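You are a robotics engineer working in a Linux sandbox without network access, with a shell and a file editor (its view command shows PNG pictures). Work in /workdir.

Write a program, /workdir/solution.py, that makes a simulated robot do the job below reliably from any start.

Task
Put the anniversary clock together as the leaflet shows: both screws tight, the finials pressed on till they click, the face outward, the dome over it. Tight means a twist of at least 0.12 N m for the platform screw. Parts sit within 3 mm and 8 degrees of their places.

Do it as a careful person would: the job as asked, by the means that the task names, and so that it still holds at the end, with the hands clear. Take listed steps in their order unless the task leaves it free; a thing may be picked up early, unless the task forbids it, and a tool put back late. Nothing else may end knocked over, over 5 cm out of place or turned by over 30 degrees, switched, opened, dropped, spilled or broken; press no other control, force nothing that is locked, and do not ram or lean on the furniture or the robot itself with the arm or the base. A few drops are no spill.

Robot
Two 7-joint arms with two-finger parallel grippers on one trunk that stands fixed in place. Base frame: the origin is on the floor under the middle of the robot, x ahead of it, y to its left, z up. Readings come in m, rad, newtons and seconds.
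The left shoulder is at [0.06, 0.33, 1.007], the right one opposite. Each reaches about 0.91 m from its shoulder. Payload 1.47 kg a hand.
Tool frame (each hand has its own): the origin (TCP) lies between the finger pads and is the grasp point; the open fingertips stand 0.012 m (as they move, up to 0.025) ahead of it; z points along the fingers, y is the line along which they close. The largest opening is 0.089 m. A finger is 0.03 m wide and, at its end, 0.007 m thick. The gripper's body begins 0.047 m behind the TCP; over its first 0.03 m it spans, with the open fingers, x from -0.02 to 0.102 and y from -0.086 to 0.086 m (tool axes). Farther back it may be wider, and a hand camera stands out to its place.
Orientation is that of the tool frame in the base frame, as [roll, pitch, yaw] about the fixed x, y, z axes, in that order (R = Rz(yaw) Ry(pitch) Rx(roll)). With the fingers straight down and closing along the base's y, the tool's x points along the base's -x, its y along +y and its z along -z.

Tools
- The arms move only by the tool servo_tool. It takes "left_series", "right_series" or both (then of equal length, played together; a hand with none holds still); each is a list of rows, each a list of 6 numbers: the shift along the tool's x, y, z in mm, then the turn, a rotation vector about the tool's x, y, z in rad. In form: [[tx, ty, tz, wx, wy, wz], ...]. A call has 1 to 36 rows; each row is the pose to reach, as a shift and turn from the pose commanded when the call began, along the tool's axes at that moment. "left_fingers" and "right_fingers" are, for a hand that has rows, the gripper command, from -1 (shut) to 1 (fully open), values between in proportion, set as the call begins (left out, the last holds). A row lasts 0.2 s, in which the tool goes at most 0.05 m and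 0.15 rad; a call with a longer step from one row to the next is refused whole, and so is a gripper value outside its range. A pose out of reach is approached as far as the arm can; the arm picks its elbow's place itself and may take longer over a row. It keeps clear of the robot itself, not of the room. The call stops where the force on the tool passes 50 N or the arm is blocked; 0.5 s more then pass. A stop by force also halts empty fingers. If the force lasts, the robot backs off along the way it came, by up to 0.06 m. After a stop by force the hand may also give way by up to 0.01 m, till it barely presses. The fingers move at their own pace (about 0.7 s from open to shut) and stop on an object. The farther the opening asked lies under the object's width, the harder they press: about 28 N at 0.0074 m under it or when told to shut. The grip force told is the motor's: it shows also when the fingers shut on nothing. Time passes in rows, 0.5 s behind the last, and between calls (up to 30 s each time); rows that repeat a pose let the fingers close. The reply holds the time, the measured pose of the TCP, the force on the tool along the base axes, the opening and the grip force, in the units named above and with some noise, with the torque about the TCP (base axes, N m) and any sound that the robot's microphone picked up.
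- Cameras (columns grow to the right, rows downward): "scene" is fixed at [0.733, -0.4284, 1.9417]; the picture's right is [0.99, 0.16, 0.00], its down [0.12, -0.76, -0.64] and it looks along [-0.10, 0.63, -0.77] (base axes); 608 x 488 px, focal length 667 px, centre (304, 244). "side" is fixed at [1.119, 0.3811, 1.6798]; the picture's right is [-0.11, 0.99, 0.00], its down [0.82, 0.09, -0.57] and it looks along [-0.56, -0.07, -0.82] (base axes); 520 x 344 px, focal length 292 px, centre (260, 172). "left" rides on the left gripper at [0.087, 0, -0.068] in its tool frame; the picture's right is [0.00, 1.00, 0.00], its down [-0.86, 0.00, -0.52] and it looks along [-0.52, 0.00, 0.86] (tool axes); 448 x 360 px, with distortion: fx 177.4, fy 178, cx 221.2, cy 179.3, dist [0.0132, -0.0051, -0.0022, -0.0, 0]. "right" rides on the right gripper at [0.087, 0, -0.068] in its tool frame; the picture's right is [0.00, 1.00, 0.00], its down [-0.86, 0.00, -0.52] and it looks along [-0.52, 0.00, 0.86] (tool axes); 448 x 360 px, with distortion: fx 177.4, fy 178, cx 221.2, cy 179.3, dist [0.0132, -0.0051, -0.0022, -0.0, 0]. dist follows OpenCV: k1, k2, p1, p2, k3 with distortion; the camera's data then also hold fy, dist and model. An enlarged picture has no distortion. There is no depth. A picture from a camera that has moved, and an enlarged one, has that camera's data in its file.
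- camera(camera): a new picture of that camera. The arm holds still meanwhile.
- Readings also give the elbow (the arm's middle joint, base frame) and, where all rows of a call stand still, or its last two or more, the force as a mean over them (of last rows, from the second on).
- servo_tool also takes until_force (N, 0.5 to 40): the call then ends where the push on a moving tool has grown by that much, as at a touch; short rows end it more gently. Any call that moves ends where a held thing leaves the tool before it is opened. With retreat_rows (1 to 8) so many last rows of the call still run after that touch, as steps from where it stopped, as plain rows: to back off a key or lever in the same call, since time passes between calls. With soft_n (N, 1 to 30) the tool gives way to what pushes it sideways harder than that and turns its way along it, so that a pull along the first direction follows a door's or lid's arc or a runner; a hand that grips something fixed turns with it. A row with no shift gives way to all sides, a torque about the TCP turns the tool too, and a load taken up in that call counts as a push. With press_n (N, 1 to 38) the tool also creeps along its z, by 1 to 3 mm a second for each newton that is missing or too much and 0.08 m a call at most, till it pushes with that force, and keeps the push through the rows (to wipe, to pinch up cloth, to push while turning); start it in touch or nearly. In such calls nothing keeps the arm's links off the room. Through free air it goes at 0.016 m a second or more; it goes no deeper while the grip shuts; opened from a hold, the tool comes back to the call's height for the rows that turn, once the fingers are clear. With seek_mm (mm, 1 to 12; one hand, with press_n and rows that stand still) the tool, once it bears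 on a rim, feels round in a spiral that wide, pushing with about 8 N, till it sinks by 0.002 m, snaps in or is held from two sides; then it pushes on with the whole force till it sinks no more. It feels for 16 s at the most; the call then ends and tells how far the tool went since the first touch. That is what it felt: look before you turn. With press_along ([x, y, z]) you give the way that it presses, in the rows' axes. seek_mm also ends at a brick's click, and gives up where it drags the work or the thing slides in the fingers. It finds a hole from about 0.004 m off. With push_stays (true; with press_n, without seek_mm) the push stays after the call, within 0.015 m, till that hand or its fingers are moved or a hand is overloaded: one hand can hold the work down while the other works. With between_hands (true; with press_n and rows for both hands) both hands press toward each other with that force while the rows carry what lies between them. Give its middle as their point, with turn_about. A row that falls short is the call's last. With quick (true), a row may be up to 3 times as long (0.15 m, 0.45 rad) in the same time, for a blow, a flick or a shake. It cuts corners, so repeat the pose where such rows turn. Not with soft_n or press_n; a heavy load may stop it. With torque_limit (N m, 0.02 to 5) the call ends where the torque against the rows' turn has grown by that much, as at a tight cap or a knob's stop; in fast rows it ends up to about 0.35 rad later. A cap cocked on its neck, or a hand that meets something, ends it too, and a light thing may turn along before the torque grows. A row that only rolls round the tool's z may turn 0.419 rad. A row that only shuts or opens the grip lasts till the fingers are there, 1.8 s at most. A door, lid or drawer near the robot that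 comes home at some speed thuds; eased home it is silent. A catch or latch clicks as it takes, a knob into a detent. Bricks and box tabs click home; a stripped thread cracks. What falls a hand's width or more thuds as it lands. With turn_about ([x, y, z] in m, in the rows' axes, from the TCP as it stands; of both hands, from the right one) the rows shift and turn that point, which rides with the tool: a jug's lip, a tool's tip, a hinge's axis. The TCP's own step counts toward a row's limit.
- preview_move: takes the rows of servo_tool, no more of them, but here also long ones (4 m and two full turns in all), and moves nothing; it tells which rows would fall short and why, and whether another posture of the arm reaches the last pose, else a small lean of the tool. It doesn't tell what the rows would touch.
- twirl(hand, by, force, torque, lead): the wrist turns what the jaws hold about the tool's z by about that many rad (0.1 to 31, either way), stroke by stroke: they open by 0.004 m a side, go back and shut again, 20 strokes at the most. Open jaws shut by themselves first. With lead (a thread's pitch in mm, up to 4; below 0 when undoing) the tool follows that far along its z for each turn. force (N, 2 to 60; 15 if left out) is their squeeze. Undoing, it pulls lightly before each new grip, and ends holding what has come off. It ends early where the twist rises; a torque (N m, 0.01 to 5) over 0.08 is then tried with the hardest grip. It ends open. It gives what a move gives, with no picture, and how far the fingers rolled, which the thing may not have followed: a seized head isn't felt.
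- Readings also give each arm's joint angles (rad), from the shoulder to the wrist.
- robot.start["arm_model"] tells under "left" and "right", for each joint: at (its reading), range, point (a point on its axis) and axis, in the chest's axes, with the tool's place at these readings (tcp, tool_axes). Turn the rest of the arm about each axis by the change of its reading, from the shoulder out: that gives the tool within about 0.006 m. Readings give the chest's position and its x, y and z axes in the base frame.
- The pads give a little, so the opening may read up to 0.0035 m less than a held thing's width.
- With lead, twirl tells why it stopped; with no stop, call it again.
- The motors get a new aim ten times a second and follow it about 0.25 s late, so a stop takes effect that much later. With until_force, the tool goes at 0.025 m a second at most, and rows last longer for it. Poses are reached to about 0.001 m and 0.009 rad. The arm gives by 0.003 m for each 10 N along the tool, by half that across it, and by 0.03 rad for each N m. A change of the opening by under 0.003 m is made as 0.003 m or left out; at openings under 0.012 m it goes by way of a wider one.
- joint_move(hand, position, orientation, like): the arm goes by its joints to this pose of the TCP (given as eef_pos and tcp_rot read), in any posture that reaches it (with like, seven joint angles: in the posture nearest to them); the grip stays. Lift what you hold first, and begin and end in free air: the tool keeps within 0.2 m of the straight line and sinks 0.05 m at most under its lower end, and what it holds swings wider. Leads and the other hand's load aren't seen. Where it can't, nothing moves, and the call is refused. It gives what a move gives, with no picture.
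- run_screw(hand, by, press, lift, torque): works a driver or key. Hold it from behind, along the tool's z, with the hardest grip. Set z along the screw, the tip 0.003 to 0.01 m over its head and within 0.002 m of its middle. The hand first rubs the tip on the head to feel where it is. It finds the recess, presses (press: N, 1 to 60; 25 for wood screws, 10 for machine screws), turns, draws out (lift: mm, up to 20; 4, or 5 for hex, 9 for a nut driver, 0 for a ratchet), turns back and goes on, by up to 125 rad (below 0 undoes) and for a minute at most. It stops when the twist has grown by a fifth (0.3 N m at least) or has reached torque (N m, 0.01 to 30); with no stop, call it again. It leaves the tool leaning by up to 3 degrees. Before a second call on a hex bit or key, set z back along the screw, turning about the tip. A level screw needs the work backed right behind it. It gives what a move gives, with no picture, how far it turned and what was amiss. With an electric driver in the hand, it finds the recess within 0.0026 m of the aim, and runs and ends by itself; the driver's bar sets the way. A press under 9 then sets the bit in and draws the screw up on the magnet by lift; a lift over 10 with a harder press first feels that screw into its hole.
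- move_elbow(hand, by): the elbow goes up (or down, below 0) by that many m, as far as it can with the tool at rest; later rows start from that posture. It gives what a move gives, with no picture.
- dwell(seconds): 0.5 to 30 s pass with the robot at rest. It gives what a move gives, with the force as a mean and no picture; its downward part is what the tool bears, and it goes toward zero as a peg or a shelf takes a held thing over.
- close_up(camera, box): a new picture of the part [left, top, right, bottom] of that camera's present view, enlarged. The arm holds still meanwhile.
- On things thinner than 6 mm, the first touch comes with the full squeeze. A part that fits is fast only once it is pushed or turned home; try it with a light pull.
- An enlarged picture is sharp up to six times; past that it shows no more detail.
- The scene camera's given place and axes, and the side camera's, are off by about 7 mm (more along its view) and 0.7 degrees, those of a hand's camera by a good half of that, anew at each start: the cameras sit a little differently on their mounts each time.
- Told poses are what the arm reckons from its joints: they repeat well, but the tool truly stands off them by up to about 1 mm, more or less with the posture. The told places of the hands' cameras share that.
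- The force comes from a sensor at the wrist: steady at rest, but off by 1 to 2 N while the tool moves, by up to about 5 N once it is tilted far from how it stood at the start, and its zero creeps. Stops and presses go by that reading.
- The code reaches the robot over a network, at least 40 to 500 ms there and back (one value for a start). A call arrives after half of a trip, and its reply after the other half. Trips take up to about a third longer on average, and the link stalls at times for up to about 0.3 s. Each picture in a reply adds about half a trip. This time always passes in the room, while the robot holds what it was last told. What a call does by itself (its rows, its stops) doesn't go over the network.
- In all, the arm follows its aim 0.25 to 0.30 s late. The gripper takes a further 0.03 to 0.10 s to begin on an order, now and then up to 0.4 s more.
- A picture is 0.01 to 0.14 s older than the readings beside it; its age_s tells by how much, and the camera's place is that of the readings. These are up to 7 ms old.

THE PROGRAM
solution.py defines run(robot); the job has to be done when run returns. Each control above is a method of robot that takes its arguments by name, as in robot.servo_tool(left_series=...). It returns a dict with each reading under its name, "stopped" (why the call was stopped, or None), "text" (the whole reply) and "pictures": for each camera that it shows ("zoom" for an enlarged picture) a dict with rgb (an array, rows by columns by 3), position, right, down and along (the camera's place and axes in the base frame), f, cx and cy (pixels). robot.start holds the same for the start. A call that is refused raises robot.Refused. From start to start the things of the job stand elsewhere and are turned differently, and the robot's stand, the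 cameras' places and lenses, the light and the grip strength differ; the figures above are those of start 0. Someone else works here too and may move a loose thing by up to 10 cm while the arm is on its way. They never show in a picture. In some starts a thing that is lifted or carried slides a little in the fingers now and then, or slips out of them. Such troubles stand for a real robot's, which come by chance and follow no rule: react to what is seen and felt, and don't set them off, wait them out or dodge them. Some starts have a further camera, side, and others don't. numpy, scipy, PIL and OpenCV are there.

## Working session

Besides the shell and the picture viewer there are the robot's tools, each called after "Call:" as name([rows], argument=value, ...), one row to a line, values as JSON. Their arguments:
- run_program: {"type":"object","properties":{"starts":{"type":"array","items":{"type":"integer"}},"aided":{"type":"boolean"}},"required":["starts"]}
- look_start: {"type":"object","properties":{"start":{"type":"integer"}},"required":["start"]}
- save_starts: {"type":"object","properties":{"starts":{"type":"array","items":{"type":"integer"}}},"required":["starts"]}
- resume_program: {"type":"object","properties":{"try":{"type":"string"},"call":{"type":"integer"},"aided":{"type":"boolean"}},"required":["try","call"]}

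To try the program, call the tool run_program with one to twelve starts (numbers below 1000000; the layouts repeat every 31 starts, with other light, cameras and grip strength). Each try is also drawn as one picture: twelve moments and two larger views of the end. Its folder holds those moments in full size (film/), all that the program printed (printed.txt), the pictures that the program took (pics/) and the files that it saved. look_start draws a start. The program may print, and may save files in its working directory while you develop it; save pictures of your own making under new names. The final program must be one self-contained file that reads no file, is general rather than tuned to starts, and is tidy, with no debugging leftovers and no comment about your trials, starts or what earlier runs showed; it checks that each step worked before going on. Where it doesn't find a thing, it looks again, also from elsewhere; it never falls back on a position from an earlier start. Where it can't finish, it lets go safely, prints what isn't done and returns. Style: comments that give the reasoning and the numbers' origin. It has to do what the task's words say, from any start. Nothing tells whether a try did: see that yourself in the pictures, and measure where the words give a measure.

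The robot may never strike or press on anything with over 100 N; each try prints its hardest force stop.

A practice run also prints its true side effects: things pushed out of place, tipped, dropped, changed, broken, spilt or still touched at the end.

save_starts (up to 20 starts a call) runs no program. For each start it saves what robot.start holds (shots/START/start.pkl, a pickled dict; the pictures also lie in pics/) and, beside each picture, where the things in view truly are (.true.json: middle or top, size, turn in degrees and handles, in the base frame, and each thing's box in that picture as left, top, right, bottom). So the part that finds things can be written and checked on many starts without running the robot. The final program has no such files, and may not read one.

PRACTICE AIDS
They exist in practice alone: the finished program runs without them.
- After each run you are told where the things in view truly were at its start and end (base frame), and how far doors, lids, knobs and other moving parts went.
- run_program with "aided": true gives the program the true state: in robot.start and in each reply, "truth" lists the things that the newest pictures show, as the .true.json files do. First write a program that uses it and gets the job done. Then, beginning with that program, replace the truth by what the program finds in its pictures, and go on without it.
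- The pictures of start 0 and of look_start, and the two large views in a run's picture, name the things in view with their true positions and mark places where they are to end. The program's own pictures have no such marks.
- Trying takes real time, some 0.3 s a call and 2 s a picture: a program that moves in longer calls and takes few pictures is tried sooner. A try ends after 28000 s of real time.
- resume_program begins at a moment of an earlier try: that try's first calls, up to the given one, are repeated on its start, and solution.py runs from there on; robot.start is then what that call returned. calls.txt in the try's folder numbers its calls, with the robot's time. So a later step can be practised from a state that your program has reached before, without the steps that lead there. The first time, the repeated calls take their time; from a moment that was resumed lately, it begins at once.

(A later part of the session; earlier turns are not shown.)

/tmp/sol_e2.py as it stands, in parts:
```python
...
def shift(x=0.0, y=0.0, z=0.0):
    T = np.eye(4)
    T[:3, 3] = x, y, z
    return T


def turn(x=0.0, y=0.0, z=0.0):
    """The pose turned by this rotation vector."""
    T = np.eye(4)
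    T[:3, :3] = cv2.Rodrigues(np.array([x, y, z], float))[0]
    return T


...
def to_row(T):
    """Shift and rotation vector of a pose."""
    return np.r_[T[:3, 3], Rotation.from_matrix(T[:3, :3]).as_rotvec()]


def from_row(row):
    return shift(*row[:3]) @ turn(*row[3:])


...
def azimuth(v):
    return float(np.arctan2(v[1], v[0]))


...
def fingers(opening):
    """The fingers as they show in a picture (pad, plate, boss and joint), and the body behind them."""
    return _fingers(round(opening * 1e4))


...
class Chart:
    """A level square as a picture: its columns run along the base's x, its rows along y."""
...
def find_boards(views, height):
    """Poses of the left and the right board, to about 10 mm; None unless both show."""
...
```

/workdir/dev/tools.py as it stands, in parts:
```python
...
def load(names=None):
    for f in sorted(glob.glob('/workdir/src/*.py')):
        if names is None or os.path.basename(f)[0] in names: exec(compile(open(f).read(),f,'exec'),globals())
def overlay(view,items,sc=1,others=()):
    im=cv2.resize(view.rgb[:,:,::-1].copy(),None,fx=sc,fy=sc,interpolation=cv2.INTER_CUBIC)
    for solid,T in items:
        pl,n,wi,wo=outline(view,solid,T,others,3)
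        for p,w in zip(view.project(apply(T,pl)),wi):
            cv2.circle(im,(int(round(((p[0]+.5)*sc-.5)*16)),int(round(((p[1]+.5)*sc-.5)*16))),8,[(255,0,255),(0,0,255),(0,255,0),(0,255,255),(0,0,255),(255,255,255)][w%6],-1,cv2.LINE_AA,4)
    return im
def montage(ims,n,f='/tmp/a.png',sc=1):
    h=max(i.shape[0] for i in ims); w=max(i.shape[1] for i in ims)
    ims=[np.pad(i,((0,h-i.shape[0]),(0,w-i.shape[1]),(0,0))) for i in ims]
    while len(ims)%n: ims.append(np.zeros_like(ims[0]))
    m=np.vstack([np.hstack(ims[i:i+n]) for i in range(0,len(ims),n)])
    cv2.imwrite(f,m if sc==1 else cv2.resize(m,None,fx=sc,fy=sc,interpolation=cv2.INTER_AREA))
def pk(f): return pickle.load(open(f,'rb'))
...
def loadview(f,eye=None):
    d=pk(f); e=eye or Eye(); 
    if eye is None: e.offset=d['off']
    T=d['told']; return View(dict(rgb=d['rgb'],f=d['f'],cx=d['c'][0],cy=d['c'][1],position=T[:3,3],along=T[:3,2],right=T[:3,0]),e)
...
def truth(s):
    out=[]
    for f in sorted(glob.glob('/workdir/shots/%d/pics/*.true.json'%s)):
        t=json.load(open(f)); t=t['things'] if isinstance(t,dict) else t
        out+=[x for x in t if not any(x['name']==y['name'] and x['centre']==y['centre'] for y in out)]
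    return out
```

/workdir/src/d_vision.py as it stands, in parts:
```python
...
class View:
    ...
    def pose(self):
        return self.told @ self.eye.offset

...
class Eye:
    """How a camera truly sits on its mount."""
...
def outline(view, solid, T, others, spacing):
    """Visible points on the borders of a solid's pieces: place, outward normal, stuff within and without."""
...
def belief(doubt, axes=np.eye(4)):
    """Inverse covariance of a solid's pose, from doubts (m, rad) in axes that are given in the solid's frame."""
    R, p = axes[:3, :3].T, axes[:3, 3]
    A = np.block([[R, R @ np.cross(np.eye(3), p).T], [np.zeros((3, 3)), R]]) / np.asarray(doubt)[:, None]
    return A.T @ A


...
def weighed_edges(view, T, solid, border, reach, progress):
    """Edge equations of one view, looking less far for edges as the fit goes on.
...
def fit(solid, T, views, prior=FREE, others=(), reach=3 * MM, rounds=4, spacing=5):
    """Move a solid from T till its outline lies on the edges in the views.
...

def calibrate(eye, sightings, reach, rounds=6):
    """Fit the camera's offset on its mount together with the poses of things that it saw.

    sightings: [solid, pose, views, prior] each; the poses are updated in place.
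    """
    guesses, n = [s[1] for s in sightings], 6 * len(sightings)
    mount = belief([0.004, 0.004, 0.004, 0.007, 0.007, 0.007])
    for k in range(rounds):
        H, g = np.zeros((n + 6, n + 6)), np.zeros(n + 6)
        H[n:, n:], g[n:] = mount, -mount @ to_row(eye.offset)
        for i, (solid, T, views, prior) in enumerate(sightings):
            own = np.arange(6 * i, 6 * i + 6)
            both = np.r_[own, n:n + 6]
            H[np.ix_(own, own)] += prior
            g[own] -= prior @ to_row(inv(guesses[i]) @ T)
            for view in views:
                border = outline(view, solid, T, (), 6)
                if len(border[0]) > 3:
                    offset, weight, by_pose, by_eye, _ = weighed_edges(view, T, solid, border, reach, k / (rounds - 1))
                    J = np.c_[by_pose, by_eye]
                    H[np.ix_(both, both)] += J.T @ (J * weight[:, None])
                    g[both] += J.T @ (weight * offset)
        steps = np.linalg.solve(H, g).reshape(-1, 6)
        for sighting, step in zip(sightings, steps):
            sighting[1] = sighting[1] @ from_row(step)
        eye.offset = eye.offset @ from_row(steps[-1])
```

View /tmp/a.png

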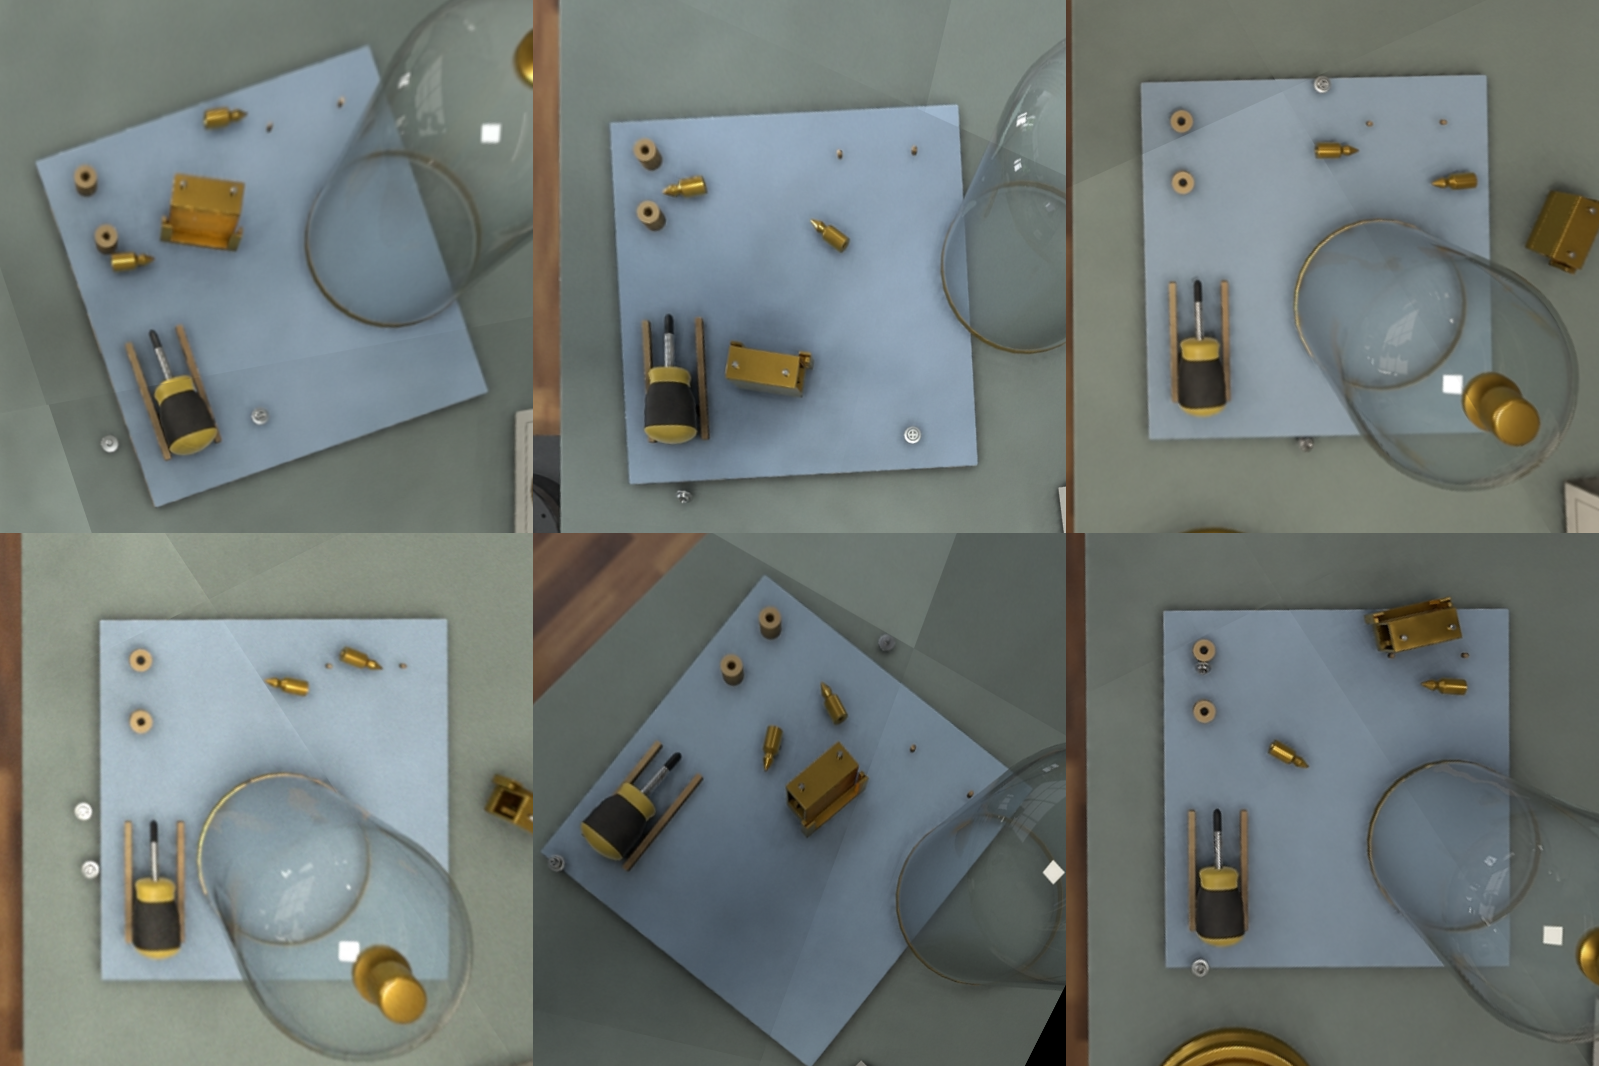

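```bash
cd /workdir && cat > /tmp/t4.py <<'E'
exec(open('/workdir/dev/tools.py').read()); load(); np.set_printoptions(precision=2,suppress=True,linewidth=200)
def views(s):
    eyes={h:Eye() for h in HANDS}; out={}
    for f in sorted(glob.glob('/workdir/runs/036_start%d/*.pkl'%s)):
        if 'truth' in f: continue
        d=pk(f); v=loadview(f,eyes[d['arm']]); v.arm=d['arm']; v.w=d['w']; v.hidden_by=[(fingers(min(d['w'],.089)),v.tool)]; out[os.path.basename(f)[:-4]]=v
    return eyes,out
if __name__=='__main__':
  ims=[]
  for s,k in((2,5),(7,4),(10,4),(14,4),(0,4),(3,4)):
    v=loadview('/workdir/runs/036_start%d/pan%d.pkl'%(s,k)); d=pk('/workdir/runs/036_start%d/pan%d.pkl'%(s,k))
    c=Chart(d['boards'][1][:3,3],.2,.00075); t=c.lay(v,v.tones); t[...,2]-=np.median(t[...,2])
    ims.append(cv2.applyColorMap(np.clip((t[...,2]+.03)/.12*255,0,255).astype(np.uint8),cv2.COLORMAP_TURBO))
  montage(ims,3)
E
python /tmp/t4.py
```

```text
(no output)
```

View /tmp/a.png

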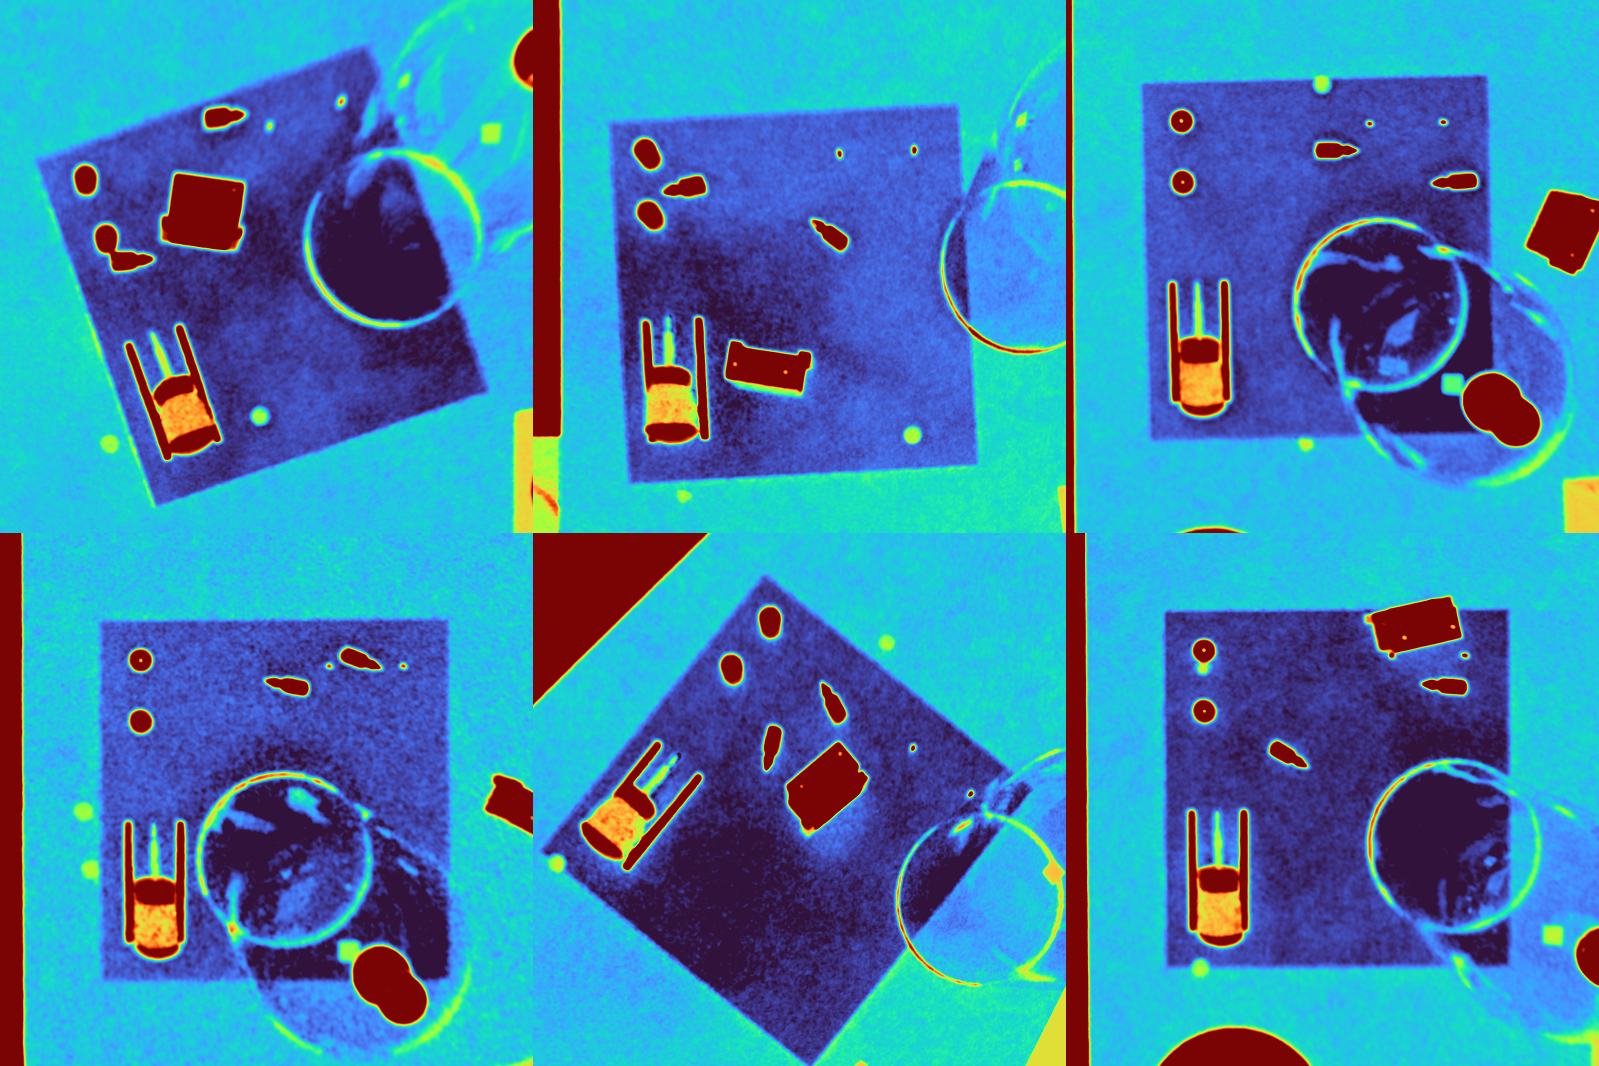

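```bash
cd /workdir && python - <<'E'
p='src/d_vision.py'; s=open(p).read()
a=s.index('def calibrate')
s=s[:a]+'''class Sighting:
    """A solid, its pose as far as it is known, and views that show it."""

    def __init__(self, solid, pose, prior, views):
        self.solid, self.pose, self.guess, self.prior, self.views = solid, pose, pose, prior, views


def calibrate(sightings, reach, rounds=6):
    """Fit the cameras' offsets on their mounts together with the poses of things that they saw."""
    eyes = list({view.eye: None for sighting in sightings for view in sighting.views})
    slot = {unknown: np.arange(6 * k, 6 * k + 6) for k, unknown in enumerate(eyes + sightings)}
    mount = belief([0.004, 0.004, 0.004, 0.007, 0.007, 0.007])
    for k in range(rounds):
        H, g = np.zeros((6 * len(slot),) * 2), np.zeros(6 * len(slot))
        for unknown, prior, error in ([(eye, mount, eye.offset) for eye in eyes]
                                      + [(s, s.prior, inv(s.guess) @ s.pose) for s in sightings]):
            H[np.ix_(slot[unknown], slot[unknown])], g[slot[unknown]] = prior, -prior @ to_row(error)
        for s in sightings:
            for view in s.views:
                border = outline(view, s.solid, s.pose, (), 6)
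                if len(border[0]) > 3:
                    offset, weight, by_pose, by_eye, _ = weighed_edges(view, s.pose, s.solid, border, reach,
                                                                       k / (rounds - 1))
                    J, both = np.c_[by_pose, by_eye], np.r_[slot[s], slot[view.eye]]
                    H[np.ix_(both, both)] += J.T @ (J * weight[:, None])
                    g[both] += J.T @ (weight * offset)
        step = np.linalg.solve(H, g)
        for s in sightings:
            s.pose = s.pose @ from_row(step[slot[s]])
        for eye in eyes:
            eye.offset = eye.offset @ from_row(step[slot[eye]])


'''
open(p,'w').write(s)
E
cat > dev/fv.py <<'E'
exec(open('/workdir/dev/tools.py').read()); load(); np.set_printoptions(precision=2,suppress=True,linewidth=200)
def views(s,run='036'):
    eyes={h:Eye() for h in HANDS}; out={}
    for f in sorted(glob.glob('/workdir/runs/%s_start%d/*.pkl'%(run,s))):
        if not os.path.basename(f).startswith(('pan','base_','fing_')): continue
        d=pk(f); v=loadview(f,eyes[d['arm']]); v.arm=d['arm']; v.w=d['w']; v.hidden_by=[(fingers(min(d['w'],.089)),v.tool)]; out[os.path.basename(f)[:-4]]=v
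    return eyes,out
def tru(s,run='036'): return pk('/workdir/runs/%s_start%d/truth.pkl'%(run,s))
E
cat > /tmp/t5.py <<'E'
exec(open('/workdir/dev/fv.py').read())
FIXED=belief([1e-5]*6)
ims=[]
for s in (0,2,3,4,7,10,14):
    eyes,V=views(s); pans=[v for k,v in V.items() if k.startswith('pan')]; t0=time.time()
    poses=find_boards(pans,.748)
    S=[Sighting(b,T,belief([.02,.02,.02,1e-3,1e-3,.1]),pans) for b,T in zip((LEFT_BOARD,RIGHT_BOARD),poses)]
    F=[]
    for k,v in V.items():
        if k.startswith('fing'): F.append(Sighting(v.hidden_by[0][0],v.tool,FIXED,[v])); v.hidden_by=[]
    def show(tag): print(s,tag,*[to_row(e.offset)*1000 for e in eyes.values()],np.array([x.pose[2,3]*1000 for x in S]),'%.1f'%(time.time()-t0))
    calibrate(S,.014,6); show('boards ')
    calibrate(S+F,.006,6); show('+finger')
    b=[t for t in tru(s) if t['name']=='clock base'][0]; bv=[v for k,v in V.items() if k.startswith('base')]
    z=np.mean([x.pose[2,3] for x in S])-.008
    T,sh=fit(BASE,shift(b['centre'][0],b['centre'][1],z)@turn(z=np.radians(b['yaw'])),bv,belief([.005,.005,.005,1e-3,1e-3,.1]))
    S.append(Sighting(BASE,T,belief([.005,.005,.005,1e-3,1e-3,.1]),bv))
    calibrate(S+F,.002,6); show('+base  ')
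    print('   base',T[:3,3]*1000,sh,S[-1].pose[:3,3]*1000,b['centre'],[np.degrees(azimuth(x.pose[:3,0])).round(1) for x in S],b['yaw'])
    ims.append(overlay(F[1].views[0],[(F[1].solid,F[1].pose)]))
montage(ims,4)
E
python /tmp/t5.py
```

```text
0 boards  [-0.46  0.46  1.56  0.76 10.4   3.26] [0. 0. 0. 0. 0. 0.] [746.77 745.8 ] 0.6
0 +finger [-0.16  1.4   1.08  1.5   9.88  3.54] [0. 0. 0. 0. 0. 0.] [747.66 746.61] 0.9
0 +base   [-0.15  1.34  1.03  1.41  9.87  3.54] [0. 0. 0. 0. 0. 0.] [747.69 746.61 740.08] 1.3
   base [452.06 394.86 740.11] 0.8461538461538461 [452.05 394.86 740.08] [0.452, 0.395, 0.788] [np.float64(-41.7), np.float64(-51.3), np.float64(-159.4)] -159.0
2 boards  [ 0.78  2.46 -2.76 -2.41 -0.88  5.07] [-0.64 -0.94 10.23  2.29 -1.13 -1.9 ] [747.39 746.45] 0.6
2 +finger [ 0.45  2.99 -2.73 -1.81 -0.39  5.33] [-0.78  0.19 10.21  3.98 -1.11 -2.31] [747.48 746.78] 0.9
2 +base   [ 0.44  3.13 -2.59 -1.57 -0.27  4.87] [-0.85  0.01 10.31  3.93 -1.   -2.88] [747.41 746.7  740.09] 1.5
   base [605.03 124.95 740.11] 0.7726432532347505 [605.05 125.   740.09] [0.605, 0.125, 0.788] [np.float64(-103.7), np.float64(-109.1), np.float64(-166.7)] -167.0
3 boards  [ 2.74  0.34 -2.24  4.44  0.46 -3.67] [ 0.95 -1.43 -1.3  -7.71 -1.95 -5.97] [744.97 745.68] 0.6
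3 +finger [ 3.11  2.31 -2.98  5.75 -0.64 -2.91] [ 0.55  1.86 -1.89 -4.47 -2.44 -5.69] [746.73 747.17] 0.9
3 +base   [ 3.1   2.42 -2.95  5.93 -0.6  -3.06] [ 0.54  1.63 -1.84 -4.66 -2.38 -5.57] [746.7  747.1  740.29] 1.5
   base [602.58  35.94 740.36] 0.8088418430884184 [602.63  36.02 740.29] [0.602, 0.036, 0.788] [np.float64(-89.9), np.float64(-89.9), np.float64(94.7)] 95.0
4 boards  [ 0.64 -1.08  0.25  6.16 -5.52  3.23] [ 3.9   0.23 -6.59 -3.18 -0.41  1.23] [746.82 746.66] 0.5
4 +finger [ 0.47  0.38  0.42  7.73 -5.42  2.74] [ 4.13  1.39 -6.48 -1.67 -1.03  0.36] [747.41 746.79] 0.8
4 +base   [ 0.47  0.32  0.47  7.91 -5.26  2.84] [ 4.16  1.35 -6.32 -1.68 -1.04  0.76] [747.23 746.75 740.05] 1.4
   base [669.06 175.34 740.13] 0.7552147239263803 [669.1  175.3  740.05] [0.669, 0.175, 0.788] [np.float64(-89.9), np.float64(-89.1), np.float64(78.1)] 78.0
7 boards  [-2.75 -5.01 -3.3   0.05  2.37 -7.46] [ 4.73  4.77  4.97  6.09  0.32 -4.98] [748.6  748.39] 0.5
7 +finger [-2.7  -5.05 -2.59  1.01  2.12 -7.53] [ 2.61  3.08  6.62  4.58  3.68 -2.48] [747.75 747.48] 0.8
7 +base   [-2.76 -4.7  -2.35  1.28  2.27 -7.9 ] [ 2.52  2.92  6.58  4.41  3.84 -3.34] [747.94 747.45 740.12] 1.4
   base [653.15 115.12 740.09] 0.6518607442977191 [653.01 115.32 740.12] [0.654, 0.115, 0.788] [np.float64(-90.0), np.float64(-92.9), np.float64(-79.1)] -79.0
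10 boards  [-1.31 -2.7  -3.07 -2.72 -0.44 -6.73] [-0.82 -2.03  0.5  -4.71 -7.88 -2.11] [745.32 745.63] 0.5
10 +finger [-1.44 -0.69 -3.94 -1.15 -0.73 -6.63] [-1.04 -2.28 -0.23 -7.13 -8.41 -1.36] [747.09 746.64] 0.8
10 +base   [-1.45 -0.58 -3.89 -0.97 -0.69 -6.84] [-1.07 -2.28 -0.07 -6.91 -8.46 -1.98] [747.09 746.63 740.4 ] 1.4
   base [597.01  64.11 740.41] 0.7939914163090128 [596.96  64.14 740.4 ] [0.597, 0.064, 0.788] [np.float64(-90.0), np.float64(-91.1), np.float64(-109.2)] -109.0
14 boards  [-1.53 -1.52 -2.98 -3.41  6.03  0.55] [ 0.42  2.67  1.35 -4.17  5.84 -2.1 ] [745.7  746.49] 0.5
14 +finger [-1.28 -0.09 -3.22 -1.95  5.36  0.34] [ 1.25  2.33  0.31 -5.64  4.97 -2.18] [746.72 746.6 ] 0.8
14 +base   [-1.27 -0.19 -3.42 -2.04  5.19  0.71] [ 1.32  2.34  0.5  -5.93  4.93 -0.99] [746.67 746.56 740.87] 1.4
   base [642.39 100.33 740.81] 0.6100746268656716 [642.47 100.29 740.87] [0.642, 0.1, 0.788] [np.float64(-90.0), np.float64(-90.0), np.float64(-12.6)] -12.0
```

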